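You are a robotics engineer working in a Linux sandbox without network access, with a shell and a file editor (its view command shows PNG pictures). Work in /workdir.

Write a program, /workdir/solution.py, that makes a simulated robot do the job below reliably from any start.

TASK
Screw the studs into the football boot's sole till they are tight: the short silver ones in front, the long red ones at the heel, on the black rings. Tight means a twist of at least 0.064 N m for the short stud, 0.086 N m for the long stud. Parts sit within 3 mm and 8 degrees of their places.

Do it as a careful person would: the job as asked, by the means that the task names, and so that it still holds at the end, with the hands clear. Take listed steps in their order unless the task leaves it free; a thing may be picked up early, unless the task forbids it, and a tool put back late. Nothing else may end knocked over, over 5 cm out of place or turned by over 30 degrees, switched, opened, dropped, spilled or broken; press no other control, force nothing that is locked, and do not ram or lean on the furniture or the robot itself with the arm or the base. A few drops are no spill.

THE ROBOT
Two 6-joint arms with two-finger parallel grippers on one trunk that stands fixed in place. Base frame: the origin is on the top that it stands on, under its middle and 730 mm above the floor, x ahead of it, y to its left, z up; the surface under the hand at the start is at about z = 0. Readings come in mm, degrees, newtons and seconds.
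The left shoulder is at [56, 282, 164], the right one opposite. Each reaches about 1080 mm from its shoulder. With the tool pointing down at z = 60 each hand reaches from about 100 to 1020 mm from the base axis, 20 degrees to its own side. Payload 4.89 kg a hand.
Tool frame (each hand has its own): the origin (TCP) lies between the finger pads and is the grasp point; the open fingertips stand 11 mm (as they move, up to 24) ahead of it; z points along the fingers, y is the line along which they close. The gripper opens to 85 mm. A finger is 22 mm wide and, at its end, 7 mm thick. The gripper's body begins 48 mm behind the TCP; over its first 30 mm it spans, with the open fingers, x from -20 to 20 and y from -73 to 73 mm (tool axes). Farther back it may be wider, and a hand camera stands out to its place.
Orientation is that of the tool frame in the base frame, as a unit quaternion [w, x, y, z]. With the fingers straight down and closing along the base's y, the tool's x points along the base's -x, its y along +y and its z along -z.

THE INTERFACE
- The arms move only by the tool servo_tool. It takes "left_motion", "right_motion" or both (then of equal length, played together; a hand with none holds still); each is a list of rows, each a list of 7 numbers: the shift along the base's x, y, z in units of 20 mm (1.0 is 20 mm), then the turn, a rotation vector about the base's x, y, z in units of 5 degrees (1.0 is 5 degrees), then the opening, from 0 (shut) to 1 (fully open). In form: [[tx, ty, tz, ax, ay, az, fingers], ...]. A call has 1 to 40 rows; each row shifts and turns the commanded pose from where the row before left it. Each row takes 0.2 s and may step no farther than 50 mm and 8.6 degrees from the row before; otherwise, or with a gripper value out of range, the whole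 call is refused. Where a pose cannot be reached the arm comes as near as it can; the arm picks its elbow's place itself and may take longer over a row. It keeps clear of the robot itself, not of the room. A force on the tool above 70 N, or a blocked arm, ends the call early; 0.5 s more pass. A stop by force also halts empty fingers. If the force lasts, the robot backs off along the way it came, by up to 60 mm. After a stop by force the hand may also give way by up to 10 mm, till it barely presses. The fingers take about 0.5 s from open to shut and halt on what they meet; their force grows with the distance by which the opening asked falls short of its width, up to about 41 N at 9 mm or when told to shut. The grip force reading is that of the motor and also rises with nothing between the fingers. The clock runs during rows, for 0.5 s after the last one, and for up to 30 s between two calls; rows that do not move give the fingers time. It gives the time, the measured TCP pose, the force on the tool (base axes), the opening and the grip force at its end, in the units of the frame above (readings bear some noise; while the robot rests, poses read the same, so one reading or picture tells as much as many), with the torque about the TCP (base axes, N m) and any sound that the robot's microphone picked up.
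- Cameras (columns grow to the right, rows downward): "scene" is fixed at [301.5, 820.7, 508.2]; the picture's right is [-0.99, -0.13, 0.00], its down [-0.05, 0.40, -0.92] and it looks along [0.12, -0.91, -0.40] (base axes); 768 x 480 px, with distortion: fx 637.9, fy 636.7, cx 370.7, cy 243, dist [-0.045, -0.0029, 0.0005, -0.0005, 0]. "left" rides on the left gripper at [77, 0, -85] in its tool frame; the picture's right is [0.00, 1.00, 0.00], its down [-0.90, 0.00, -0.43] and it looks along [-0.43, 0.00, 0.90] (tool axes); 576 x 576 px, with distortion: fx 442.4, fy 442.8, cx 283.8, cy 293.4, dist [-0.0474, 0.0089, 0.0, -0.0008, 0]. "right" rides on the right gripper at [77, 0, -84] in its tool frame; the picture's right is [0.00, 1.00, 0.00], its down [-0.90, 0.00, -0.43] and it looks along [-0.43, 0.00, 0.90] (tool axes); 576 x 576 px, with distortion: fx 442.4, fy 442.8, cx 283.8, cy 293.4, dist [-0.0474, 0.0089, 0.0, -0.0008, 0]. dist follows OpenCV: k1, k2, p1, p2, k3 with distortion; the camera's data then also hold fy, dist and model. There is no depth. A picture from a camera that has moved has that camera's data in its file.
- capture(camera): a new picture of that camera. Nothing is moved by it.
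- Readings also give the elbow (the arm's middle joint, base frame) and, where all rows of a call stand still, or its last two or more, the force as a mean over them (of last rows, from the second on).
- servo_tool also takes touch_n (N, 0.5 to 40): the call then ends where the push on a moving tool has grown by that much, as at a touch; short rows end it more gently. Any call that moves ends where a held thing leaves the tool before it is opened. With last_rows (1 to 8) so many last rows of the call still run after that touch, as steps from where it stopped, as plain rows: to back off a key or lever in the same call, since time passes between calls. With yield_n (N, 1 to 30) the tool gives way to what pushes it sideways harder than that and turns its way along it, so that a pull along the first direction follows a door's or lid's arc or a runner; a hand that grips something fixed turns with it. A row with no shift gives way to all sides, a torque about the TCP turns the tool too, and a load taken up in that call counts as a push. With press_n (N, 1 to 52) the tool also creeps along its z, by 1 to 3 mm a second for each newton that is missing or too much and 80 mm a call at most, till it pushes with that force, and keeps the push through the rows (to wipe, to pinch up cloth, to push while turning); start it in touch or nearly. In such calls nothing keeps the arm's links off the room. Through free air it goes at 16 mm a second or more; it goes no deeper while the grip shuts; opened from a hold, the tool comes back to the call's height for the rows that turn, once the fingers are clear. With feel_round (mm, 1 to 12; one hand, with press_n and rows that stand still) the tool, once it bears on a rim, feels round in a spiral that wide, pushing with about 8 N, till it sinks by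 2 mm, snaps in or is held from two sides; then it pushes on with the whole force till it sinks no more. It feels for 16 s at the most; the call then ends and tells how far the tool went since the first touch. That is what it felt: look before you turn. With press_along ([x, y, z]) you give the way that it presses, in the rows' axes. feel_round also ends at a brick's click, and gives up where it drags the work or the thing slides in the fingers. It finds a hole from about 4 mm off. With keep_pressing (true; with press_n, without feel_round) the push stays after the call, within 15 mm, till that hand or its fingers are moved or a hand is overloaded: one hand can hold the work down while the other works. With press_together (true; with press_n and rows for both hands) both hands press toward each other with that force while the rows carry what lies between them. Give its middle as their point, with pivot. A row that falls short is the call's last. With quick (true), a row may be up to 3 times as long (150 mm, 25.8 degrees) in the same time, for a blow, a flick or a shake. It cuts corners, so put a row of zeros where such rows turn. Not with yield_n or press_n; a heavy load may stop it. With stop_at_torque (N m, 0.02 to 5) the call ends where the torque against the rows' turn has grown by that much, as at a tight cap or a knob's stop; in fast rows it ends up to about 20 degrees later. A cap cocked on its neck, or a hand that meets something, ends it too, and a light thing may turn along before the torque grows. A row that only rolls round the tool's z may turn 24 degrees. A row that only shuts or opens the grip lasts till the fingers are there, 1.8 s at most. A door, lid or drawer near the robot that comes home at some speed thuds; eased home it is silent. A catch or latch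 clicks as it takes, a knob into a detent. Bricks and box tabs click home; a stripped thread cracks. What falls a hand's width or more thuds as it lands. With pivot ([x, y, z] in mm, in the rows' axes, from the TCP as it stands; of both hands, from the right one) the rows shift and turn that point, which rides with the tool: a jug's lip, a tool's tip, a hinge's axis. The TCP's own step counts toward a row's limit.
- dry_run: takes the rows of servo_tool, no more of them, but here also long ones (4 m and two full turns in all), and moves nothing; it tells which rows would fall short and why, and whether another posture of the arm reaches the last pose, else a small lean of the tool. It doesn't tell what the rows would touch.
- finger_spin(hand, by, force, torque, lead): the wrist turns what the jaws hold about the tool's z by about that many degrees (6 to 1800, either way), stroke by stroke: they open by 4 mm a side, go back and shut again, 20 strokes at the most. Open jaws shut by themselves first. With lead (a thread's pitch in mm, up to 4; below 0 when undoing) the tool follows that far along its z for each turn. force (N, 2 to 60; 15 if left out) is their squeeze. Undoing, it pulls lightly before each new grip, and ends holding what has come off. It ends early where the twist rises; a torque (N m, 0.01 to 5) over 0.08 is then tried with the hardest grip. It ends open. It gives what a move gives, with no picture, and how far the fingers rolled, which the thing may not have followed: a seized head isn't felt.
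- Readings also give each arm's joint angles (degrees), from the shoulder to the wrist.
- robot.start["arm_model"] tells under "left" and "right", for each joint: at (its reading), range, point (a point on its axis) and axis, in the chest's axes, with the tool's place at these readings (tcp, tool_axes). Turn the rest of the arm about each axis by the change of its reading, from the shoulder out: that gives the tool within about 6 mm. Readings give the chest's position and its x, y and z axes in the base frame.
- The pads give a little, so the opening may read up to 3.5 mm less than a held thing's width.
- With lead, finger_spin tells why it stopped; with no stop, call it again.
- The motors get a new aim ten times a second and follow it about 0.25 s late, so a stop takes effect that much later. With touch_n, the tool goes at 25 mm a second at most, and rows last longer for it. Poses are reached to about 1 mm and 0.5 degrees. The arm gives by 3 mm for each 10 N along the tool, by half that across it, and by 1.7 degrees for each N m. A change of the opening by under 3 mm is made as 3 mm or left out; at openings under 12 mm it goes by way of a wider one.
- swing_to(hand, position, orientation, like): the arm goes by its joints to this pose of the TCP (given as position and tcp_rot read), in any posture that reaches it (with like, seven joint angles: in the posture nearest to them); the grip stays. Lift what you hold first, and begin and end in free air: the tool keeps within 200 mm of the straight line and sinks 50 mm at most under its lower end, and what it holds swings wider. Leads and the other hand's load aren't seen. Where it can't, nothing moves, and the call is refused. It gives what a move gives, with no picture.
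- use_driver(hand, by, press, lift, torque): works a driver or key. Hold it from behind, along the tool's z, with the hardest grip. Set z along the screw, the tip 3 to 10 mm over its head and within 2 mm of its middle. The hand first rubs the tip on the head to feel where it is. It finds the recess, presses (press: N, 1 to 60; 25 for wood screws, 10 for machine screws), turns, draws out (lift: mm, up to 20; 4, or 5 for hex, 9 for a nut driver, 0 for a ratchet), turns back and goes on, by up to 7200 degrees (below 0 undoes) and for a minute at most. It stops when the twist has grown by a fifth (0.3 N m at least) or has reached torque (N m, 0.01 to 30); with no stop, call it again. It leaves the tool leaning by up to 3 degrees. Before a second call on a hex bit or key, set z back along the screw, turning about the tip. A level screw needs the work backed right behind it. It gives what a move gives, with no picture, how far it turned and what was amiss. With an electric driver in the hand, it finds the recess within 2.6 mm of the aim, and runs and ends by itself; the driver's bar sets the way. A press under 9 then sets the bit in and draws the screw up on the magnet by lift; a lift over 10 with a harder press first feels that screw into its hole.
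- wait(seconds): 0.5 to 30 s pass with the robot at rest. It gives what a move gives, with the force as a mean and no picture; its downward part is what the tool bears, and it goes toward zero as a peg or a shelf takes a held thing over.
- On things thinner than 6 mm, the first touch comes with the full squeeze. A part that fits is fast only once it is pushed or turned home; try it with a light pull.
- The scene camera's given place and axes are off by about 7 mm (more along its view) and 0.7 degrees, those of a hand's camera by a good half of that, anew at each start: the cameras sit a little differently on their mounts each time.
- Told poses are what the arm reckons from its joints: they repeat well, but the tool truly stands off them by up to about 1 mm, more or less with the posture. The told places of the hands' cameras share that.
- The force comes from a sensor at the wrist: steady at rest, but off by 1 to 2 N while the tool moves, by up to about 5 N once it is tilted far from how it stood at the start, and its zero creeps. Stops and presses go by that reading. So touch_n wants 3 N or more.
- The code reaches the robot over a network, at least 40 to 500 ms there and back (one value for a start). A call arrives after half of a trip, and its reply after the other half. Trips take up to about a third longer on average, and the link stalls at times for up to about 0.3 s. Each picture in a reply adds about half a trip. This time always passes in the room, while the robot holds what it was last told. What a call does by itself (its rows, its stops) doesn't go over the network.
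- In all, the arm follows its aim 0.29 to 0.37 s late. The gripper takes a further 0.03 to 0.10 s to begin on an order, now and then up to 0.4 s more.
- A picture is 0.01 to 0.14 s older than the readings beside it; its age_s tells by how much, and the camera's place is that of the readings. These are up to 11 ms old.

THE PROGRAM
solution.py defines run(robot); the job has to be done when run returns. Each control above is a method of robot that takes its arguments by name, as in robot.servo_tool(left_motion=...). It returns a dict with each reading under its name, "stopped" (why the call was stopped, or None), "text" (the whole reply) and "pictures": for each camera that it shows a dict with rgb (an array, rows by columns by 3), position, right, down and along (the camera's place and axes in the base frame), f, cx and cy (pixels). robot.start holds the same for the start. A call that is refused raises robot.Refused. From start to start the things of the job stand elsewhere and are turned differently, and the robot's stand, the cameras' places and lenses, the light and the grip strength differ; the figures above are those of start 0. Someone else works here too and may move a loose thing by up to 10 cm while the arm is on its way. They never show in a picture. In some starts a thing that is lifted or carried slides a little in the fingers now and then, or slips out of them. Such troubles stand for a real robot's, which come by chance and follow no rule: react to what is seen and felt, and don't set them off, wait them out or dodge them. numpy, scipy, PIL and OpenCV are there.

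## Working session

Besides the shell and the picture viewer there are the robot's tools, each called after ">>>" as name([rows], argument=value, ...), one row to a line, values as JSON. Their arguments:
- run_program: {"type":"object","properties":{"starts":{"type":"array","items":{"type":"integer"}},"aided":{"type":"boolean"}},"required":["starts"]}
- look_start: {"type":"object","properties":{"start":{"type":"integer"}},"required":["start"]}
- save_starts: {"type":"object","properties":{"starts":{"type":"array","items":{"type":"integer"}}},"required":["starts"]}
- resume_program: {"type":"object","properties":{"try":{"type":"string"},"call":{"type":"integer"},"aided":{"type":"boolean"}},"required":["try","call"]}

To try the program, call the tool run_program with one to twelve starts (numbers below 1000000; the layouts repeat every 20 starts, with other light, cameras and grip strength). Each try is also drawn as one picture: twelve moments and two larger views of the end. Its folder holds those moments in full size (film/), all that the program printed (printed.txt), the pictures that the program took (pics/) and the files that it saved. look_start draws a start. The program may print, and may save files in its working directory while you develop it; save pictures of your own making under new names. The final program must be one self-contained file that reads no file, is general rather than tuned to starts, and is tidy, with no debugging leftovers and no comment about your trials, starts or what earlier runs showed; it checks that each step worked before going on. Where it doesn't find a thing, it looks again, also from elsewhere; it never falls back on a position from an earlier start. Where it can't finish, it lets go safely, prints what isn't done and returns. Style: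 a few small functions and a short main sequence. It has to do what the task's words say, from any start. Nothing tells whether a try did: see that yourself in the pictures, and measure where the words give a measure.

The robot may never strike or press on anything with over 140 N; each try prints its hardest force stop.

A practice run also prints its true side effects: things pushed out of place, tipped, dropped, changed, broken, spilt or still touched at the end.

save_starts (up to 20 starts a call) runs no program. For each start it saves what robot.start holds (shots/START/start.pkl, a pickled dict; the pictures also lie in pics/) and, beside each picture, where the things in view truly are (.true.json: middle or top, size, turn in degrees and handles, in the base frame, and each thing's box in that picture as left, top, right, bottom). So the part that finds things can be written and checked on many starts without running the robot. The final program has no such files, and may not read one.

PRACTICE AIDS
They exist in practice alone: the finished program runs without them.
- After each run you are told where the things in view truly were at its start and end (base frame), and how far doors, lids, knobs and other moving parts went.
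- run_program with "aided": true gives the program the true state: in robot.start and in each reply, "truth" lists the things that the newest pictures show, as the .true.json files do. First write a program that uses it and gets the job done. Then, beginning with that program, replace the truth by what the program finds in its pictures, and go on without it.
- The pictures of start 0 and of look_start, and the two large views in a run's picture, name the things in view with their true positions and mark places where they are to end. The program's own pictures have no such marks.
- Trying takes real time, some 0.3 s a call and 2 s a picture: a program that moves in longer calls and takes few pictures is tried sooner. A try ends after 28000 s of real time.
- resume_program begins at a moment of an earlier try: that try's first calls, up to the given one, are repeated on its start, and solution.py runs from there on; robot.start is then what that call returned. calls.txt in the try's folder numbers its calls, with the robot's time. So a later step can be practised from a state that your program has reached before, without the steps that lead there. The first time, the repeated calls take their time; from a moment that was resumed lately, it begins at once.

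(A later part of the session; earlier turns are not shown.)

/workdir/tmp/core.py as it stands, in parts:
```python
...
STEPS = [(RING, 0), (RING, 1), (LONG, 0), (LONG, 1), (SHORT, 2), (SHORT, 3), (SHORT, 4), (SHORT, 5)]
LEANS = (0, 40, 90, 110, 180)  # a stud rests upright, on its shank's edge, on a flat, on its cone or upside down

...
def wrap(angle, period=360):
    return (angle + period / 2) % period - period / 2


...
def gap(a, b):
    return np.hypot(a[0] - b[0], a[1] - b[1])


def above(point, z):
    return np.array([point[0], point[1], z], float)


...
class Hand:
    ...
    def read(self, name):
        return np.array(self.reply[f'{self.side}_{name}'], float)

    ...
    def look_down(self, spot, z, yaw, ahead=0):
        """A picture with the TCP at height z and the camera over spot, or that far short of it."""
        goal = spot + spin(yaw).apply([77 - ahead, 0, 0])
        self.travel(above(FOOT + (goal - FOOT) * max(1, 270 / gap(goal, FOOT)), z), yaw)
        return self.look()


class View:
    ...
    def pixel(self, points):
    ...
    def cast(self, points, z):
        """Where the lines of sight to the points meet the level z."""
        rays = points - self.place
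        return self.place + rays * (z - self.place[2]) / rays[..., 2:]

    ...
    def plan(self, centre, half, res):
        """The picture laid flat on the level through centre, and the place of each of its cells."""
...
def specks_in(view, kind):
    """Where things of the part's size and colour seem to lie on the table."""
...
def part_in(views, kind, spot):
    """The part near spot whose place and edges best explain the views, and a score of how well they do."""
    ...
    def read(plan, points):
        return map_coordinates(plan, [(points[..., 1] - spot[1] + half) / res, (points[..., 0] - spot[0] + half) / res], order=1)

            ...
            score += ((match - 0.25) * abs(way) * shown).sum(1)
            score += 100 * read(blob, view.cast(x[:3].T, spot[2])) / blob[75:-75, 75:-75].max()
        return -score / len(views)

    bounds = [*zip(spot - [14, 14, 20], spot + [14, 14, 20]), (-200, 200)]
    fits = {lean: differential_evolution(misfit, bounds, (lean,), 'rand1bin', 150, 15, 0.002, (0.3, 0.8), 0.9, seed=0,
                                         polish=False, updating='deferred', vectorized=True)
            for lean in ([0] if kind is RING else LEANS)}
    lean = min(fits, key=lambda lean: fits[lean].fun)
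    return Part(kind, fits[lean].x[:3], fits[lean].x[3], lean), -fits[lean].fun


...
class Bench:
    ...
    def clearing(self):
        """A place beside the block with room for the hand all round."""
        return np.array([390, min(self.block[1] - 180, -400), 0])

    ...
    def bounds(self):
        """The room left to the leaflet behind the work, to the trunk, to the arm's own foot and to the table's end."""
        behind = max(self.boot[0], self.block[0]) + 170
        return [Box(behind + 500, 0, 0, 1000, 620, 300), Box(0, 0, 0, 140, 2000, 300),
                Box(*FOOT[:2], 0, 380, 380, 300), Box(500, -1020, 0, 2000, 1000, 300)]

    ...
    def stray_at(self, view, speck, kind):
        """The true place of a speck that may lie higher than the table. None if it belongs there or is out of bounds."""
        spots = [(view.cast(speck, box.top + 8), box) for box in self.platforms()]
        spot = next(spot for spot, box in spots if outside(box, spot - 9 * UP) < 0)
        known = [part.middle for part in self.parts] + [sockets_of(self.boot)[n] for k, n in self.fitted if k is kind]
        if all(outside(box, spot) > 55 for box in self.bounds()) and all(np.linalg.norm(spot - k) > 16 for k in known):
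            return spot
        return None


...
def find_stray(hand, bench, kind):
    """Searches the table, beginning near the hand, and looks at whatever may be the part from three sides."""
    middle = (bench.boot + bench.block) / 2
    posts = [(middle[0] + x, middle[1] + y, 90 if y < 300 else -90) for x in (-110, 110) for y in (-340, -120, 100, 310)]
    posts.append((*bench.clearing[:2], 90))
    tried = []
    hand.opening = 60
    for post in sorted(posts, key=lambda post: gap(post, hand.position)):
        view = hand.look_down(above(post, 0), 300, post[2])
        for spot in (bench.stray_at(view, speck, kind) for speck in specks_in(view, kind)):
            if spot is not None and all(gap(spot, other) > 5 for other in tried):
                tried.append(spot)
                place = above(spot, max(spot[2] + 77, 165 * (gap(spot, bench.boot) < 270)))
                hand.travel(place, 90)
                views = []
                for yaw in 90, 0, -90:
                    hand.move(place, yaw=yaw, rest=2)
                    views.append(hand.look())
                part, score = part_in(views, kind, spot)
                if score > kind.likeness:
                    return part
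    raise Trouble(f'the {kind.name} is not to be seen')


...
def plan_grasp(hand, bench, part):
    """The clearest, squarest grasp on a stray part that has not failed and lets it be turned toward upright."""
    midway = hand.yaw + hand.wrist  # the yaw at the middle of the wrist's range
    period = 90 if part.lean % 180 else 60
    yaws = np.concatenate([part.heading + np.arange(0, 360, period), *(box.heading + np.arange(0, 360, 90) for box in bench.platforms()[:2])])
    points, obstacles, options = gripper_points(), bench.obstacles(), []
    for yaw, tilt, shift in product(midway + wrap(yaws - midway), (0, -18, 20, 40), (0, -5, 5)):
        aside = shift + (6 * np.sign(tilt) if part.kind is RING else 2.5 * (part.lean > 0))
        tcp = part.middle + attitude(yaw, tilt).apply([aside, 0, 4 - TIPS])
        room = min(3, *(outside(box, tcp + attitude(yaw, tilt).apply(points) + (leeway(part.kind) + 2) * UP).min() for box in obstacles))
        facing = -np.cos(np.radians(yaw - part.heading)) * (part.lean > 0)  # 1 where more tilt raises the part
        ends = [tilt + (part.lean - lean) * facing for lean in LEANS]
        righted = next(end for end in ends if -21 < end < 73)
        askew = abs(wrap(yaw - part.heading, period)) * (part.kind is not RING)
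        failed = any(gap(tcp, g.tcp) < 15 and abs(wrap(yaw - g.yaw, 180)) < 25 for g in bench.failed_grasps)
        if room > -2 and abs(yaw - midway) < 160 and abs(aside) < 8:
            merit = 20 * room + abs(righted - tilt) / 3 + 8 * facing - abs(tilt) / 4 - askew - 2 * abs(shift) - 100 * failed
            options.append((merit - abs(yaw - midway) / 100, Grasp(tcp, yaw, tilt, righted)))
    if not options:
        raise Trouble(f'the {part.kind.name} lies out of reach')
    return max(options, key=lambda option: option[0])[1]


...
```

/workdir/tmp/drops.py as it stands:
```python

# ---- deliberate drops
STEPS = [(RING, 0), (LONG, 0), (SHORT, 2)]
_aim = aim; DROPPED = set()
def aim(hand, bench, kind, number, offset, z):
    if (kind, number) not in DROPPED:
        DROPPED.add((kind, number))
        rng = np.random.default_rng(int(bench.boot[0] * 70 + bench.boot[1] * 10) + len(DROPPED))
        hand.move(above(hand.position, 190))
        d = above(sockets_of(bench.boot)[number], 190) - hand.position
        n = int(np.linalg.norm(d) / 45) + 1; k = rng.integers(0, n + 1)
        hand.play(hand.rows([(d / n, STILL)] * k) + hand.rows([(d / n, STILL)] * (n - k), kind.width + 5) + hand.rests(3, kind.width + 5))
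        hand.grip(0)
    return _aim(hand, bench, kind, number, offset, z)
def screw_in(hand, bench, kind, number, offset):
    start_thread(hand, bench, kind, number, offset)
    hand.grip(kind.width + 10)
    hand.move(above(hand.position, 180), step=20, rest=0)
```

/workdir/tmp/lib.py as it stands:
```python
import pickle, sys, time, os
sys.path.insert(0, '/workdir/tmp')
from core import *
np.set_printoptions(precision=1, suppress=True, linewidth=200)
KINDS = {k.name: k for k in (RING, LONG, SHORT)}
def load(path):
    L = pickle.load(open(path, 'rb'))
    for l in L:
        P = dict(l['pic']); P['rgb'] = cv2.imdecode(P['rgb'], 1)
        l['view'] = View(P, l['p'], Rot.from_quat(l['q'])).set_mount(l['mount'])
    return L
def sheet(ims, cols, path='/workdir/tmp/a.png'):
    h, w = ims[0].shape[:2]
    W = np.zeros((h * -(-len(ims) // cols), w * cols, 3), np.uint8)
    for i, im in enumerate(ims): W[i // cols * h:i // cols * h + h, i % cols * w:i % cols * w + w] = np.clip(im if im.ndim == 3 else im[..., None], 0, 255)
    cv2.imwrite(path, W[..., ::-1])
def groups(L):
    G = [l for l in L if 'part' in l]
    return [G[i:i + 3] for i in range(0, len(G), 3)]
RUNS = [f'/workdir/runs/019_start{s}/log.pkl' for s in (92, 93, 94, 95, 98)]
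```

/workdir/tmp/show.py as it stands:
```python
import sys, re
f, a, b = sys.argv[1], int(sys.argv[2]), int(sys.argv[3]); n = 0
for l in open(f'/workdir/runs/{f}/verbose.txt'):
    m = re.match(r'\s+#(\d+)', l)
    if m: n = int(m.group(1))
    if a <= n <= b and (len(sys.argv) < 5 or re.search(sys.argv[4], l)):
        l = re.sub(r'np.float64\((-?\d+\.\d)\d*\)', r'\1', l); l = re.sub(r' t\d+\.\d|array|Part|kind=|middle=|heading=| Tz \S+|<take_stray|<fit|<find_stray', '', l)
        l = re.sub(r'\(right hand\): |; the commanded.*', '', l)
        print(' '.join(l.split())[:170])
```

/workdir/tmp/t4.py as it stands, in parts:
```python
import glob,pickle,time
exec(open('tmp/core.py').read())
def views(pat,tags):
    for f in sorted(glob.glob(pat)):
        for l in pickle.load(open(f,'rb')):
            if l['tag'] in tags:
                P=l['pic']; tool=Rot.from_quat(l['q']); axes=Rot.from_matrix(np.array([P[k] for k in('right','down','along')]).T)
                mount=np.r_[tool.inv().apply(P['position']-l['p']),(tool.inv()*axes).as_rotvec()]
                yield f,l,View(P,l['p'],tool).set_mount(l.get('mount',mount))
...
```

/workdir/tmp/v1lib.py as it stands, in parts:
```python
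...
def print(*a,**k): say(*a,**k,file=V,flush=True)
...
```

```bash
cd /workdir; for s in 106 121 125; do echo "== $s"; python tmp/show.py 023_start$s 0 900 'TROUBLE take_st|^part_in.*stud|^plan_grasp|^pick_up -> F' | cut -c1-125 | head -24; done
```

```text
== 106
plan_grasp -> Grasp(tcp=([184.92, -90.44, 22.63]), yaw=41.5, tilt=0, righted=0.0)
part_in -> (('long stud', ([244.17, 112.09, 7.59]), -0.9, lean=90), 107.2)
plan_grasp -> Grasp(tcp=([244.02, 103.37, 26.31]), yaw=89.0, tilt=-18, righted=-17.9)
part_in -> (('long stud', ([ 408.93, -403.9 , 7.61]), -112.7, lean=90), 127.7)
plan_grasp -> Grasp(tcp=([ 407.96, -406.2 , 28.11]), yaw=67.2, tilt=0, righted=50.0)
part_in -> (('long stud', ([ 365.55, -392.02, 8.49]), 160.9, lean=110), 126.1)
plan_grasp -> Grasp(tcp=([ 363.19, -391.2 , 28.99]), yaw=-19.0, tilt=0, righted=70.0)
part_in -> (('long stud', ([ 364.65, -389.88, 7.56]), -197.0, lean=90), 130.5)
plan_grasp -> Grasp(tcp=([ 362.25, -389.15, 28.06]), yaw=-17.0, tilt=0, righted=50.0)
part_in -> (('long stud', ([ 365.51, -391.52, 8.5 ]), 159.8, lean=110), 125.5)
plan_grasp -> Grasp(tcp=([ 363.17, -390.66, 29. ]), yaw=-20.1, tilt=0, righted=70.0)
part_in -> (('long stud', ([ 362.34, -390.08, 8.57]), 160.4, lean=110), 123.9)
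plan_grasp -> Grasp(tcp=([ 359.99, -389.24, 29.07]), yaw=-19.5, tilt=0, righted=70.0)
TROUBLE take_stray: the long stud could not be taken up again
part_in -> (('long stud', ([ 363.86, -389.59, 7.69]), 162.8, lean=90), 130.6)
plan_grasp -> Grasp(tcp=([ 361.47, -388.86, 28.19]), yaw=-17.1, tilt=0, righted=50.0)
part_in -> (('long stud', ([ 364.05, -390.89, 7.54]), -198.1, lean=90), 114.7)
plan_grasp -> Grasp(tcp=([ 361.67, -390.11, 28.04]), yaw=-18.1, tilt=0, righted=50.0)
part_in -> (('long stud', ([ 369.11, -392.87, 8.32]), 158.9, lean=110), 125.6)
plan_grasp -> Grasp(tcp=([ 366.78, -391.97, 28.82]), yaw=-21.0, tilt=0, righted=70.0)
part_in -> (('long stud', ([ 360.56, -390.09, 8.53]), 159.3, lean=110), 125.9)
plan_grasp -> Grasp(tcp=([ 358.22, -389.21, 29.03]), yaw=-20.6, tilt=0, righted=70.0)
part_in -> (('long stud', ([ 365.4 , -389.7 , 7.96]), 151.8, lean=90), 130.2)
plan_grasp -> Grasp(tcp=([ 363.19, -388.53, 28.46]), yaw=-28.1, tilt=0, righted=50.0)
== 121
plan_grasp -> Grasp(tcp=([227.47, -39. , 23.92]), yaw=4.6, tilt=0, righted=0.0)
part_in -> (('long stud', ([236.93, 196.24, 100. ]), -12.0, lean=90), 55.6)
part_in -> (('long stud', ([262.76, 105.4 , 8.29]), 113.0, lean=90), 120.4)
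plan_grasp -> Grasp(tcp=([264.58, 101.11, 28.41]), yaw=-66.9, tilt=20, righted=70.0)
part_in -> (('long stud', ([ 361.96, -389.51, 8.79]), 159.4, lean=110), 127.7)
plan_grasp -> Grasp(tcp=([ 359.62, -388.63, 29.29]), yaw=-20.5, tilt=0, righted=70.0)
part_in -> (('long stud', ([ 360.95, -388.72, 7.94]), 161.0, lean=90), 116.5)
plan_grasp -> Grasp(tcp=([ 358.58, -387.9 , 28.44]), yaw=-18.9, tilt=0, righted=50.0)
part_in -> (('long stud', ([ 370.15, -392.15, 9.06]), 159.4, lean=110), 128.9)
plan_grasp -> Grasp(tcp=([ 367.81, -391.27, 29.56]), yaw=-20.5, tilt=0, righted=70.0)
part_in -> (('long stud', ([ 358.1 , -388.22, 7.14]), 163.4, lean=90), 115.4)
plan_grasp -> Grasp(tcp=([ 362.56, -389.55, 27.26]), yaw=-16.5, tilt=20, righted=70.0)
part_in -> (('long stud', ([ 366.43, -391.2 , 8.82]), 160.7, lean=110), 127.4)
plan_grasp -> Grasp(tcp=([ 364.07, -390.37, 29.32]), yaw=-19.2, tilt=0, righted=70.0)
TROUBLE take_stray: the long stud could not be taken up again
part_in -> (('long stud', ([ 361.97, -388.8 , 8.61]), 158.0, lean=110), 126.6)
plan_grasp -> Grasp(tcp=([ 359.65, -387.87, 29.11]), yaw=-21.9, tilt=0, righted=70.0)
part_in -> (('long stud', ([ 362.21, -390.15, 8.91]), 160.2, lean=110), 127.7)
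plan_grasp -> Grasp(tcp=([ 359.86, -389.3 , 29.41]), yaw=-19.7, tilt=0, righted=70.0)
part_in -> (('long stud', ([ 364.1 , -391.44, 7.53]), 157.3, lean=90), 132.6)
plan_grasp -> Grasp(tcp=([ 361.79, -390.48, 28.03]), yaw=-22.6, tilt=0, righted=50.0)
part_in -> (('long stud', ([ 365.89, -391.06, 8.99]), 161.0, lean=110), 129.6)
plan_grasp -> Grasp(tcp=([ 363.52, -390.25, 29.49]), yaw=-18.9, tilt=0, righted=70.0)
part_in -> (('long stud', ([ 362.56, -390.48, 8.27]), 158.8, lean=90), 132.7)
== 125
TROUBLE take_stray: the spacer ring is not to be seen
TROUBLE take_stray: the spacer ring is not to be seen
part_in -> (('long stud', ([317.43, 31.24, 9.41]), 70.5, lean=40), 137.1)
plan_grasp -> Grasp(tcp=([319.11, 26.89, 29.53]), yaw=-68.8, tilt=20, righted=50.3)
part_in -> (('long stud', ([ 358.36, -398.96, 8.53]), -173.2, lean=110), 126.5)
plan_grasp -> Grasp(tcp=([ 355.88, -399.25, 29.03]), yaw=6.7, tilt=0, righted=70.0)
part_in -> (('long stud', ([ 361.89, -389.77, 8.77]), -199.5, lean=110), 125.0)
plan_grasp -> Grasp(tcp=([ 359.53, -388.93, 29.27]), yaw=-19.5, tilt=0, righted=70.0)
part_in -> (('long stud', ([ 362.12, -390.75, 8.12]), 155.9, lean=90), 131.7)
plan_grasp -> Grasp(tcp=([ 359.84, -389.73, 28.62]), yaw=-24.0, tilt=0, righted=50.0)
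part_in -> (('long stud', ([ 365.53, -391.36, 8.74]), 159.7, lean=110), 125.2)
plan_grasp -> Grasp(tcp=([ 363.18, -390.49, 29.24]), yaw=-20.2, tilt=0, righted=70.0)
part_in -> (('long stud', ([ 363.47, -388.97, 7.8 ]), -196.8, lean=90), 130.5)
plan_grasp -> Grasp(tcp=([ 361.08, -388.24, 28.3 ]), yaw=-16.8, tilt=0, righted=50.0)
TROUBLE take_stray: the long stud could not be taken up again
part_in -> (('long stud', ([ 365.61, -391.25, 8.62]), 158.4, lean=110), 124.6)
plan_grasp -> Grasp(tcp=([ 363.28, -390.33, 29.12]), yaw=-21.5, tilt=0, righted=70.0)
part_in -> (('long stud', ([ 364.6 , -390.74, 7.83]), 164.0, lean=90), 131.3)
plan_grasp -> Grasp(tcp=([ 362.19, -390.05, 28.33]), yaw=-15.9, tilt=0, righted=50.0)
part_in -> (('long stud', ([ 365.23, -391.47, 8.4 ]), 158.4, lean=110), 126.0)
plan_grasp -> Grasp(tcp=([ 362.91, -390.56, 28.9 ]), yaw=-21.5, tilt=0, righted=70.0)
part_in -> (('long stud', ([ 365.72, -390.38, 7.84]), 164.0, lean=90), 132.3)
plan_grasp -> Grasp(tcp=([ 363.31, -389.7 , 28.34]), yaw=-15.9, tilt=0, righted=50.0)
part_in -> (('long stud', ([ 365.42, -391.5 , 8.25]), 159.1, lean=110), 125.5)
```

```bash
cd /workdir; cat > tmp/lost.py <<'E'
import sys, pickle, glob, numpy as np
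for d in sorted(glob.glob(f'/workdir/runs/{sys.argv[1]}_*')):
    L = pickle.load(open(d + '/log.pkl', 'rb')); seen = {}
    for i, l in enumerate(L):
        if 'find_stray' in l['tag']:
            for t in l['truth']:
                if t['name'] in ('short stud', 'long stud', 'spacer ring'):
                    c = np.array(t['centre'])
                    home = t['tilt'] < 3 and (abs(c[2] - {'short stud': 20, 'long stud': 22, 'spacer ring': 26}[t['name']]) < 1.5 or c[2] in (114, 127, 121))
                    if not home and np.hypot(c[0] - 385, c[1] + 400) > 45: seen.setdefault((t['name'][:5], *c.astype(int).tolist(), t['tilt']), []).append(i)
    print(d[-8:], {k: (v[0], len(v)) for k, v in seen.items()})
E
python tmp/lost.py 023
```

```text
start106 {('space', 185, -90, 2, 180): (10, 17), ('space', 235, 219, 114, 180): (31, 49), ('long ', 245, 112, 8, 105): (31, 5), ('space', 234, 218, 114, 180): (85, 8), ('short', 355, 184, 122, 180): (85, 4)}
start107 {('space', 312, 132, 2, 0): (12, 10), ('long ', 363, -51, 8, 105): (26, 8), ('short', 373, -142, 8, 90): (87, 16)}
start117 {('space', 284, -108, 18, 0): (11, 78), ('long ', 367, 344, 128, 5): (67, 4), ('short', 334, 243, 120, 90): (74, 4), ('short', 297, -328, 8, 90): (82, 18)}
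start118 {('long ', 182, 57, 8, 90): (28, 8), ('short', 267, 53, 8, 90): (77, 14), ('long ', 413, -452, 8, 105): (77, 18)}
start119 {('long ', 449, 313, 8, 90): (19, 33), ('short', 372, -77, 8, 90): (53, 4)}
start120 {('space', 350, -23, 18, 0): (10, 17), ('long ', 466, 81, 8, 90): (37, 28), ('short', 367, -26, 26, 0): (60, 10)}
start121 {('space', 227, -39, 2, 180): (11, 18), ('space', 228, 283, 114, 180): (90, 28), ('short', 344, 176, 121, 114): (90, 4)}
start122 {('space', 354, 29, 2, 0): (11, 9), ('long ', 367, -134, 42, 0): (28, 53), ('short', 359, 78, 121, 77): (51, 5), ('short', 354, 77, 120, 90): (56, 30)}
start123 {('space', 393, 155, 2, 180): (10, 27), ('space', 394, 230, 114, 180): (45, 57), ('long ', 444, -164, 8, 105): (45, 10), ('short', 387, -73, 24, 90): (66, 39)}
start124 {('space', 343, -98, 18, 0): (10, 17), ('long ', 264, 21, 8, 90): (37, 8), ('long ', 340, -440, 12, 180): (46, 23), ('short', 255, -30, 8, 43): (94, 14)}
start125 {('space', 301, -117, 18, 0): (12, 135), ('long ', 318, 33, 10, 43): (69, 4), ('short', 222, 28, 20, 90): (122, 36)}
start129 {('space', 175, 99, 2, 180): (11, 4), ('space', 247, 309, 114, 180): (19, 44), ('long ', 259, 270, 120, 90): (19, 4), ('short', 329, 207, 120, 90): (30, 4), ('short', 287, -366, 8, 90): (42, 24)}
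```

```bash
cd /workdir; cat > tmp/trans.py <<'E'
import re, glob, collections, sys, numpy as np
T = collections.defaultdict(list)
for f in sorted(glob.glob('/workdir/runs/02[0-9]_*/verbose.txt')):
    if int(f[14:17]) < int(sys.argv[1]): continue
    part = pend = None
    for l in open(f):
        l = re.sub(r'np.float64\((.*?)\)', r'\1', l)
        if l.startswith('part_in') and 'stud' in l:
            n = [float(x) for x in re.findall(r'-?\d+\.\d*(?:e-\d+)?', l)]
            if n[-1] < 85: continue
            part = (re.search(r"'(\w+)", l).group(1), n[3], int(re.search(r'lean=(\d+)', l).group(1)))
            if pend and pend[1]: T[pend[0]].append(part[2])
            pend = None
        elif l.startswith('part_in'): part = None
        elif l.startswith('plan_grasp') and part:
            m = re.search(r'yaw=(\S+), tilt=(\S+), righted=([-\d.e]+)', l)
            if not m: continue
            yaw, tilt, r = map(float, m.groups())
            pend = [(part[0], part[2], round(-np.cos(np.radians(yaw - part[1]))) if part[2] % 180 else 9, int(tilt), round((r - tilt) / 5) * 5), False]
        elif pend and 'grip<set_down' in l: pend[1] = True
        elif pend and 'left the tool' in l and l.startswith('  #'): T[pend[0]].append('lost'); pend = None
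print('kind lean facing tilt turn')
for k in sorted(T): print(k, dict(collections.Counter(T[k])))
E
python tmp/trans.py 20
python - <<'E'
import sys; sys.path.insert(0,'/workdir/tmp')
from lib import *
ims=[]
for s,name,pos in ((107,'short stud',(373,-142,8)),(117,'short stud',(297,-328,8)),(129,'short stud',(287,-366,8)),(124,'short stud',(255,-30,8)),(122,'short stud',(354,77,120)),(123,'short stud',(387,-73,24)),(125,'short stud',(222,28,20)),(117,'spacer ring',(284,-108,18)),(125,'spacer ring',(301,-117,18))):
    L=load(f'/workdir/runs/023_start{s}/log.pkl'); pos=np.array(pos,float); row=[]
    for i,l in enumerate(L):
        if l['tag'].startswith('look_down<find_stray') and any(t['name']==name and np.linalg.norm(t['centre']-pos)<3 for t in l['truth']):
            v=l['view']; u=v.pixel(pos)
            if 20<u[0]<556 and 20<u[1]<360 and len(row)<4:
                sp=[np.round(p[:2]).tolist() for p in specks_in(v,KINDS[name]) if gap(v.cast(p,pos[2]),pos)<12]
                row.append(v.plan(pos,40,0.5)[0]); print(s,i,u.round(),sp,end=' | ')
    print(); ims+=row+[np.zeros((161,161,3))]*(4-len(row))
sheet(ims,8)
E
```

```text
kind lean facing tilt turn
('long', 0, 9, 0, 0) {'lost': 1}
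('long', 40, 1, 20, 30) {110: 1}
('long', 90, 0, -18, 0) {90: 1}
('long', 90, 1, -18, 90) {0: 5, 180: 1}
('long', 90, 1, 0, 50) {110: 18, 90: 5, 'lost': 1}
('long', 90, 1, 20, 50) {90: 1, 110: 2}
('long', 110, -1, 0, -20) {110: 11, 0: 1}
('long', 110, 0, 0, 0) {90: 2}
('long', 110, 1, 0, 70) {90: 18, 110: 8, 0: 1, 40: 1}
('long', 110, 1, 20, 20) {90: 1}
('long', 180, 9, -18, 90) {90: 1}
('short', 0, 9, 0, 0) {0: 1, 'lost': 2}
('short', 40, 1, 0, 40) {0: 1}
('short', 90, -1, 0, 0) {90: 2}
('short', 90, 0, -18, 0) {90: 1}
('short', 90, 0, 0, 0) {90: 18}
('short', 90, 1, -18, 85) {90: 1}
('short', 90, 1, -18, 90) {'lost': 1, 90: 2, 0: 6, 40: 1}
('short', 90, 1, 0, 0) {90: 1}
('short', 90, 1, 20, 50) {'lost': 1}
107 99 [ 48. 216.] [[371.0, -144.0]] | 
117 82 [393. 174.] [[298.0, -330.0]] | 117 99 [392. 173.] [[297.0, -330.0]] | 
129 42 [410. 132.] [[287.0, -367.0]] | 129 65 [409. 131.] [[287.0, -366.0]] | 
124 104 [242. 140.] [[254.0, -32.0]] | 
122 58 [136. 360.] [] | 122 62 [446. 359.] [] | 122 74 [446. 360.] [] | 122 75 [138. 359.] [] | 
123 79 [57. 92.] [[393.0, -73.0]] | 123 83 [353.  94.] [[375.0, -79.0]] | 123 84 [116. 334.] [[390.0, -63.0]] | 123 85 [336. 345.] [[374.0, -66.0]] | 
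125 122 [187.  26.] [] | 125 123 [488.  28.] [] | 125 124 [209. 301.] [[224.0, 29.0]] | 125 128 [347. 360.] [] | 
117 32 [423. 263.] [[274.0, -112.0]] | 117 33 [179. 262.] [[280.0, -110.0]] | 117 35 [423. 264.] [[273.0, -111.0]] | 117 37 [177. 261.] [[280.0, -110.0]] | 
125 30 [374. 132.] [] | 125 35 [ 97. 134.] [] | 125 41 [200. 284.] [] | 125 42 [ 98. 138.] [] | 
```

View /workdir/tmp/a.png

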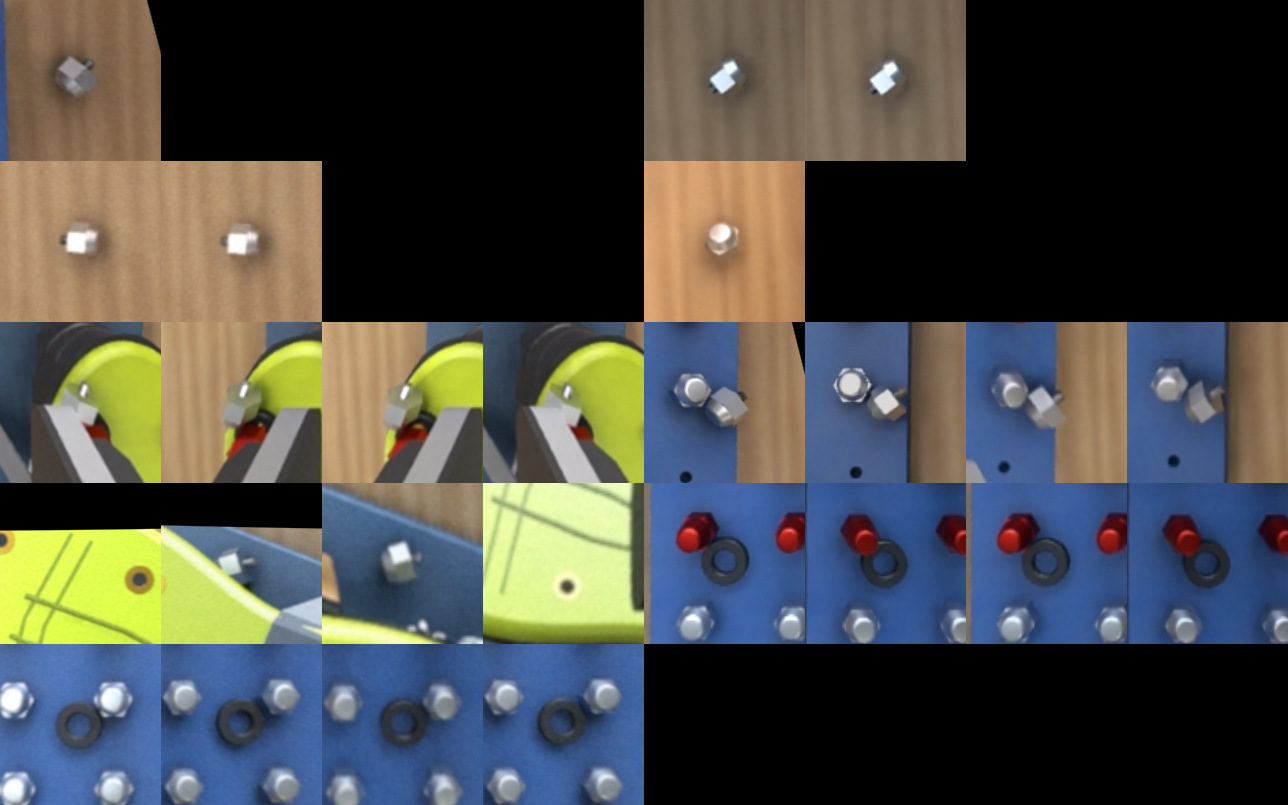

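```bash
cd /workdir; for s in 107 121 124; do echo "== $s"; python tmp/show.py 023_start$s 0 900 'TROUBLE take_st|^part_in.*short|^pick_up -> F|left the' | cut -c1-125 | tail -9; done; for s in 106 119; do echo "== $s";  n=$(grep -m1 "left the tool" runs/023_start$s/verbose.txt | grep -oP '#\K\d+'); python tmp/show.py 023_start$s $((n-14)) $((n)) 'part_in|plan_gr|grip<|left the|set_down'; done
```

```text
== 107
part_in -> (('short stud', ([243.77, 294.99, 31.69]), 117.4, lean=90), 69.4)
part_in -> (('short stud', ([246.36, 300.51, 38.68]), 122.4, lean=110), 72.3)
part_in -> (('short stud', ([ 372.65, -142.57, 7.92]), 133.4, lean=90), 123.7)
part_in -> (('short stud', ([246.9 , 301.58, 35.82]), 124.4, lean=110), 74.7)
part_in -> (('short stud', ([243.41, 295.08, 31.98]), 118.9, lean=90), 71.2)
TROUBLE take_stray: the short stud is not to be seen
part_in -> (('short stud', ([243.7 , 294.93, 31.93]), 118.7, lean=90), 68.9)
part_in -> (('short stud', ([247.39, 301.68, 35.57]), 124.8, lean=110), 74.7)
TROUBLE take_stray: the short stud is not to be seen
== 121
TROUBLE take_stray: the long stud could not be taken up again
TROUBLE take_stray: the long stud could not be taken up again
part_in -> (('short stud', ([344.87, 175.8 , 120.55]), -101.5, lean=110), 135.1)
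part_in -> (('short stud', ([288.39, 177.17, 118.46]), -54.5, lean=90), 63.2)
TROUBLE take_stray: the short stud is not to be seen
part_in -> (('short stud', ([286.99, 174. , 114.93]), -144.0, lean=110), 53.1)
TROUBLE take_stray: the short stud is not to be seen
== 124
part_in -> (('short stud', ([332.67, 261.59, 106.01]), 135.0, lean=110), 39.5)
part_in -> (('short stud', ([255.1 , -30.05, 8.35]), -116.5, lean=40), 121.0)
part_in -> (('short stud', ([359.68, 179. , 100.04]), 0.4, lean=90), 66.8)
part_in -> (('short stud', ([331.97, 260.98, 105.88]), 135.9, lean=110), 38.8)
part_in -> (('short stud', ([302.14, 256.83, 38.73]), 126.6, lean=110), 63.2)
TROUBLE take_stray: the short stud is not to be seen
part_in -> (('short stud', ([303.47, 254.27, 39.91]), 137.0, lean=90), 63.1)
part_in -> (('short stud', ([332.32, 261.27, 105.68]), 135.6, lean=110), 39.0)
TROUBLE take_stray: the short stud is not to be seen
== 106
#522 move<start_thread<screw_in n26 [348.4, 196.4, 178.3] y-30.0 p0.1 F[-0.6, 0.1, 0.5] op 0.0 21.3 j6 83.5 ['stopped in row 11 the held thing left the tool
TROUBLE start_thread: stopped in row 11 the held thing left the tool
== 119
part_in -> (('short stud', ([222.49, -79.82, 20.3 ]), 57.3, lean=0), 138.9)
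plan_grasp -> Grasp(tcp=([222.49, -79.82, 40.8 ]), yaw=57.3, tilt=0, righted=0.0)
#175 grip<pick_up n3 [222.5, -79.9, 40.7] y57.4 p-0.4 F[-0.1, -0.4, 1.4] op 15.9 42.5 j6 -13.9
#177 move<rise n7 [222.3, -80.8, 191.2] y57.4 p-0.1 F[0.2, 0.1, -0.6] op 0.0 34.6 j6 -13.9 ['heard: thud', 'stopped in row 7 the held thing left the tool
TROUBLE take_stray: stopped in row 7 the held thing left the tool
```

```bash
cd /workdir; n=$(grep -m1 "TROUBLE start_thread: the thread" -B1 runs/023_start106/verbose.txt | grep -oP '#\K\d+'); python tmp/show.py 023_start106 $((n-48)) $((n+1)) 'part_in|plan_gr|grip<|take_stray ->|LOOK.*aim|caught|press_n|^aim' | cut -c1-190
```

```text
#427 grip<let_go n3 [347.9, 195.5, 178.2] y59.8 p-0.1 F[-0.2, 0.2, 2.1] op 32.0 0.1 j6 -6.3
part_in -> (('short stud', ([355.01, 183.68, 122.01]), 122.3, lean=0), 143.6)
plan_grasp -> Grasp(tcp=([355.01, 183.68, 142.51]), yaw=62.3, tilt=0, righted=0.0)
#443 grip<pick_up n3 [355.1, 183.8, 143.2] y62.3 p-0.0 F[-0.2, -0.2, 2.4] op 16.1 26.7 j6 -9.9
#444 caught<pick_up n4 [355.0, 184.0, 147.0] y62.3 p-0.0 F[-0.8, -0.1, 1.0] op 16.1 26.9 j6 -9.9
caught -> False
take_stray -> 0.27969132324055684
#448 LOOK 89 aim<aim<start_thread ['short stud [ 0.23 0.46 21.4 ] tilt 180']
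aim -> [348.45 195.23 112. ]
#452 start_thread<screw_in n7 {'press_n': 5} [349.5, 195.2, 147.5] y74.8 p-0.0 F[0.3, 0.1, 1.8] op 16.1 27.1 j6 -21.4
#453 start_thread<screw_in n14 {'press_n': 4} [349.1, 195.0, 143.1] y-111.8 p0.1 F[-0.5, 0.2, 4.9] op 16.1 26.4 j6 165.1
#454 caught<start_thread<screw_in n4 [349.0, 194.7, 146.5] y-111.3 p0.1 F[-0.8, 0.0, 1.4] op 16.1 26.7 j6 164.7
caught -> False
#458 LOOK 90 aim<aim<start_thread ['short stud [-0.07 0.3 21.6 ] tilt 180']
aim -> [348.54 195.15 112. ]
#460 start_thread<screw_in n7 {'press_n': 5} [348.6, 194.9, 146.9] y74.9 p0.1 F[-0.6, -0.2, 1.8] op 16.1 26.8 j6 -21.4
#461 start_thread<screw_in n3 {'press_n': 6, 'feel_round': 3} [348.6, 197.6, 143.1] y75.3 p-0.0 F[-2.4, -0.6, 7.6] op 16.1 27.2 j6 -21.7 ['the right tool went since the f
#462 start_thread<screw_in n14 {'press_n': 4} [348.3, 197.7, 143.1] y-112.0 p-0.0 F[-0.9, 0.1, 4.2] op 16.1 27.1 j6 165.8
#463 caught<start_thread<screw_in n4 [348.2, 197.6, 146.0] y-112.0 p-0.0 F[-0.4, -0.5, 1.3] op 16.1 27.0 j6 165.8
caught -> False
#467 LOOK 91 aim<aim<start_thread ['short stud [-0.1 0.38 21.2 ] tilt 180']
aim -> [348.54 194.94 112. ]
#469 start_thread<screw_in n7 {'press_n': 5} [349.1, 195.0, 146.5] y75.2 p0.3 F[-0.9, -1.5, 0.7] op 16.1 26.9 j6 -21.6
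#470 start_thread<screw_in n3 {'press_n': 6, 'feel_round': 3} [348.9, 197.9, 142.9] y74.5 p0.1 F[-2.5, -0.9, 5.7] op 16.1 26.8 j6 -20.8 ['the right tool went since the fi
#471 start_thread<screw_in n14 {'press_n': 4} [349.3, 197.6, 142.9] y-111.1 p-0.0 F[-1.1, -0.3, 4.3] op 16.1 27.1 j6 164.6
#472 caught<start_thread<screw_in n4 [349.5, 197.6, 145.9] y-110.6 p0.1 F[-0.5, 0.0, 0.9] op 16.1 26.9 j6 164.2
caught -> False
#475 caught<let_go n4 [349.0, 197.0, 181.7] y74.7 p0.0 F[-0.7, -0.2, 1.4] op 16.1 26.9 j6 -21.2
caught -> False
```

```bash
cd /workdir; cat > tmp/updown.py <<'E'
import sys, glob; sys.path.insert(0,'/workdir/tmp')
import core
from lib import *
from multiprocessing import Pool
cases=[]
for f in sorted(glob.glob('/workdir/runs/019_*/log.pkl')+glob.glob('/workdir/runs/02[0-3]_*/log.pkl')):
    L=pickle.load(open(f,'rb'))
    for i in range(len(L)-2):
        if all(l['tag'].startswith('find_stray') for l in L[i:i+3]) and np.linalg.norm(L[i]['p']-L[i+2]['p'])<4 and (i==0 or not L[i-1]['tag'].startswith('find_stray') or np.linalg.norm(L[i]['p']-L[i-1]['p'])>4):
            for t in L[i]['truth']:
                if t['name'] in('short stud','long stud') and gap(t['centre'],L[i]['p'])<8 and (t['tilt']>170 or t['tilt']<10): cases.append((f,i,t))
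def do(c):
    f,i,t=c; L=load(f); views=[l['view'] for l in L[i:i+3]]; k=KINDS[t['name']]; out=[]
    for lean in 0,180:
        core.LEANS=(lean,); p,s=part_in(views,k,np.array(t['centre'],float)); out.append((round(s),round(p.middle[2]-t['centre'][2],1)))
    return f[14:26],i,t['name'],t['tilt'],t['centre'][2],out,views[0].plan(np.array(t['centre'],float),20,0.25)[0]
with Pool(4) as P: R=P.map(do,cases)
R.sort(key=lambda r:(r[2],r[3]))
for r in R: print(*r[:6])
sheet([r[6] for r in R],8)
E
nproc; timeout 550 python tmp/updown.py
```

```text
2
020_start101 32 long stud 0 12.0 [(158, np.float64(-1.2)), (146, np.float64(-1.7))]
020_start103 49 long stud 0 12.0 [(156, np.float64(-1.5)), (143, np.float64(-2.1))]
020_start104 57 long stud 0 12.0 [(160, np.float64(-1.6)), (149, np.float64(-1.8))]
021_start112 67 long stud 0 12.0 [(156, np.float64(-2.2)), (144, np.float64(-2.6))]
021_start113 65 long stud 0 12.0 [(155, np.float64(-1.4)), (144, np.float64(-1.4))]
021_start116 38 long stud 0 12.0 [(157, np.float64(-1.3)), (146, np.float64(-1.9))]
022_start106 64 long stud 0 12.0 [(156, np.float64(-0.9)), (141, np.float64(-1.6))]
022_start113 44 long stud 0 12.0 [(156, np.float64(-1.4)), (146, np.float64(-1.4))]
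022_start116 38 long stud 0 28.0 [(158, np.float64(-1.5)), (142, np.float64(-2.2))]
022_start119 24 long stud 0 12.0 [(156, np.float64(-1.5)), (143, np.float64(-2.0))]
023_start123 60 long stud 0 12.0 [(158, np.float64(-0.5)), (144, np.float64(-1.4))]
023_start129 24 long stud 0 12.0 [(157, np.float64(-0.5)), (143, np.float64(-0.7))]
021_start117 60 long stud 1 12.0 [(158, np.float64(-1.3)), (145, np.float64(-2.0))]
023_start117 68 long stud 5 128.0 [(146, np.float64(-1.9)), (138, np.float64(-2.1))]
023_start124 66 long stud 180 12.0 [(151, np.float64(0.8)), (163, np.float64(0.8))]
020_start100 50 short stud 0 121.0 [(141, np.float64(0.3)), (126, np.float64(-0.2))]
020_start101 52 short stud 0 10.0 [(145, np.float64(1.6)), (133, np.float64(1.1))]
020_start101 56 short stud 0 10.0 [(145, np.float64(2.4)), (132, np.float64(0.7))]
020_start101 60 short stud 0 10.0 [(146, np.float64(1.3)), (133, np.float64(0.8))]
020_start102 82 short stud 0 10.0 [(122, np.float64(0.3)), (110, np.float64(0.2))]
020_start103 64 short stud 0 10.0 [(131, np.float64(0.2)), (116, np.float64(-0.1))]
020_start104 78 short stud 0 20.0 [(136, np.float64(0.4)), (128, np.float64(-0.2))]
021_start101 91 short stud 0 10.0 [(124, np.float64(1.1)), (111, np.float64(0.4))]
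021_start105 67 short stud 0 10.0 [(126, np.float64(0.8)), (110, np.float64(0.3))]
021_start113 76 short stud 0 10.0 [(125, np.float64(0.9)), (110, np.float64(0.4))]
021_start114 80 short stud 0 10.0 [(125, np.float64(1.1)), (113, np.float64(0.6))]
021_start117 79 short stud 0 10.0 [(129, np.float64(0.6)), (113, np.float64(0.2))]
021_start118 41 short stud 0 10.0 [(126, np.float64(0.2)), (112, np.float64(0.1))]
021_start119 65 short stud 0 26.0 [(138, np.float64(0.1)), (125, np.float64(-0.2))]
022_start106 91 short stud 0 10.0 [(115, np.float64(0.5)), (103, np.float64(0.3))]
022_start113 70 short stud 0 10.0 [(124, np.float64(1.0)), (110, np.float64(0.6))]
022_start115 85 short stud 0 10.0 [(128, np.float64(0.8)), (112, np.float64(0.5))]
022_start116 64 short stud 0 10.0 [(133, np.float64(1.0)), (116, np.float64(0.6))]
022_start119 86 short stud 0 10.0 [(122, np.float64(-0.3)), (109, np.float64(-0.8))]
023_start117 79 short stud 0 10.0 [(136, np.float64(0.8)), (120, np.float64(0.4))]
023_start118 92 short stud 0 10.0 [(126, np.float64(0.9)), (113, np.float64(0.5))]
023_start119 50 short stud 0 20.0 [(140, np.float64(0.5)), (125, np.float64(-0.2))]
023_start120 67 short stud 0 26.0 [(139, np.float64(0.6)), (125, np.float64(0.3))]
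023_start129 39 short stud 0 10.0 [(124, np.float64(1.2)), (111, np.float64(0.5))]
023_start106 86 short stud 180 122.0 [(143, np.float64(0.0)), (142, np.float64(-0.1))]
023_start106 93 short stud 180 10.0 [(118, np.float64(-0.2)), (117, np.float64(-0.3))]
```

View /workdir/tmp/a.png

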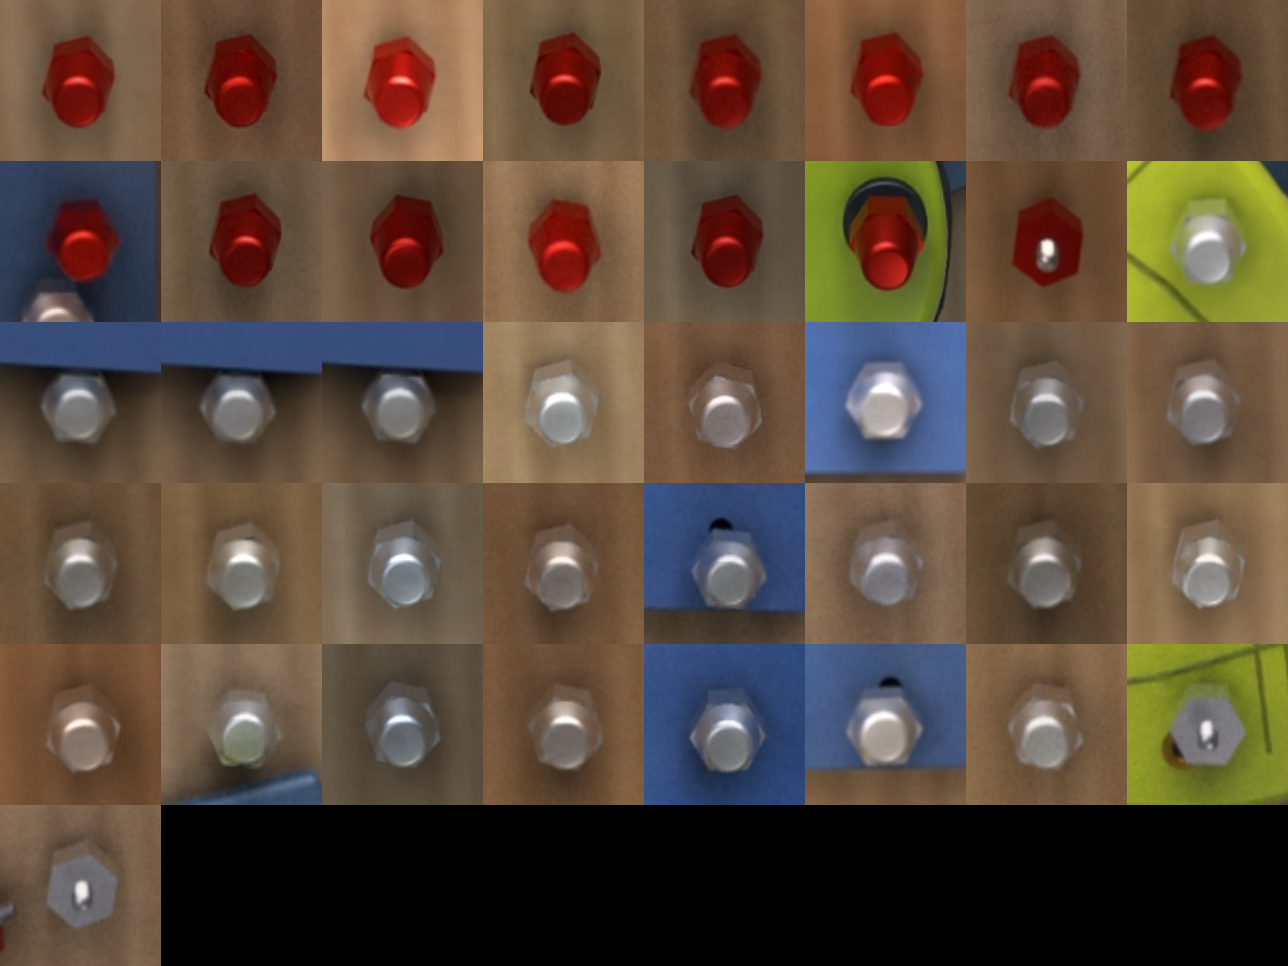

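```bash
cd /workdir; python - <<'E'
s=open('tmp/core.py').read()
def rep(a,b):
    global s
    assert s.count(a)==1,(a,s.count(a))
    s=s.replace(a,b)
rep("LEANS = (0, 40, 90, 110, 180)  # a stud rests upright, on its shank's edge, on a flat, on its cone or upside down",
"""# A stud rests upright, on its shank's edge, on a flat, on its cone or upside down; one grip can turn it to the second lean.
LEANS = {0: 0, 40: 0, 90: 0, 110: 40, 180: 90}""")
rep("    lean = min(fits, key=lambda lean: fits[lean].fun)\n","    lean = min(fits, key=lambda lean: fits[lean].fun + 5 * (lean == 0))  # the wide top earns more than the shank's tip\n")
rep("""        facing = -np.cos(np.radians(yaw - part.heading)) * (part.lean > 0)  # 1 where more tilt raises the part
        ends = [tilt + (part.lean - lean) * facing for lean in LEANS]
        righted = next(end for end in ends if -21 < end < 73)
""","""        facing = -np.cos(np.radians(yaw - part.heading)) if part.lean % 180 else 1  # 1 where more tilt raises the part
        righted = tilt + part.lean - LEANS[part.lean]
        if facing < 0.98 or righted > 73:
            righted = tilt
""")
rep("abs(righted - tilt) / 3 + 8 * facing","(righted - tilt) / 3 + 4 * facing")
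rep("""    posts = [(middle[0] + x, middle[1] + y, 90 if y < 300 else -90) for x in (-110, 110) for y in (-340, -120, 100, 310)]
    posts.append((*bench.clearing[:2], 90))
""","""    posts = [(middle[0] + x, middle[1] + y, yaw) for x in (-110, 110) for y, yaw in ((-260, 90), (-40, 90), (180, 90), (230, -90))]
    posts += [(*bench.clearing[:2] + [0, 40], 90), (*bench.boot[:2], wrap(bench.boot[2] + 90, 180))]
""")
rep("view = hand.look_down(above(post, 0), 300, post[2])","view = hand.look_down(above(post, 0), 300, post[2], 80)")
rep("known = [part.middle for part in self.parts] + ","known = [p.middle for p in self.parts if p.kind is kind] + ")
rep("self.block[0]) + 170","self.block[0]) + 190")
open('tmp/core.py','w').write(s)
E
cat tmp/core.py tmp/debug.py tmp/drops.py > solution.py; python -c "import solution"; rm -f verbose.txt
```

```text
(no output)
```

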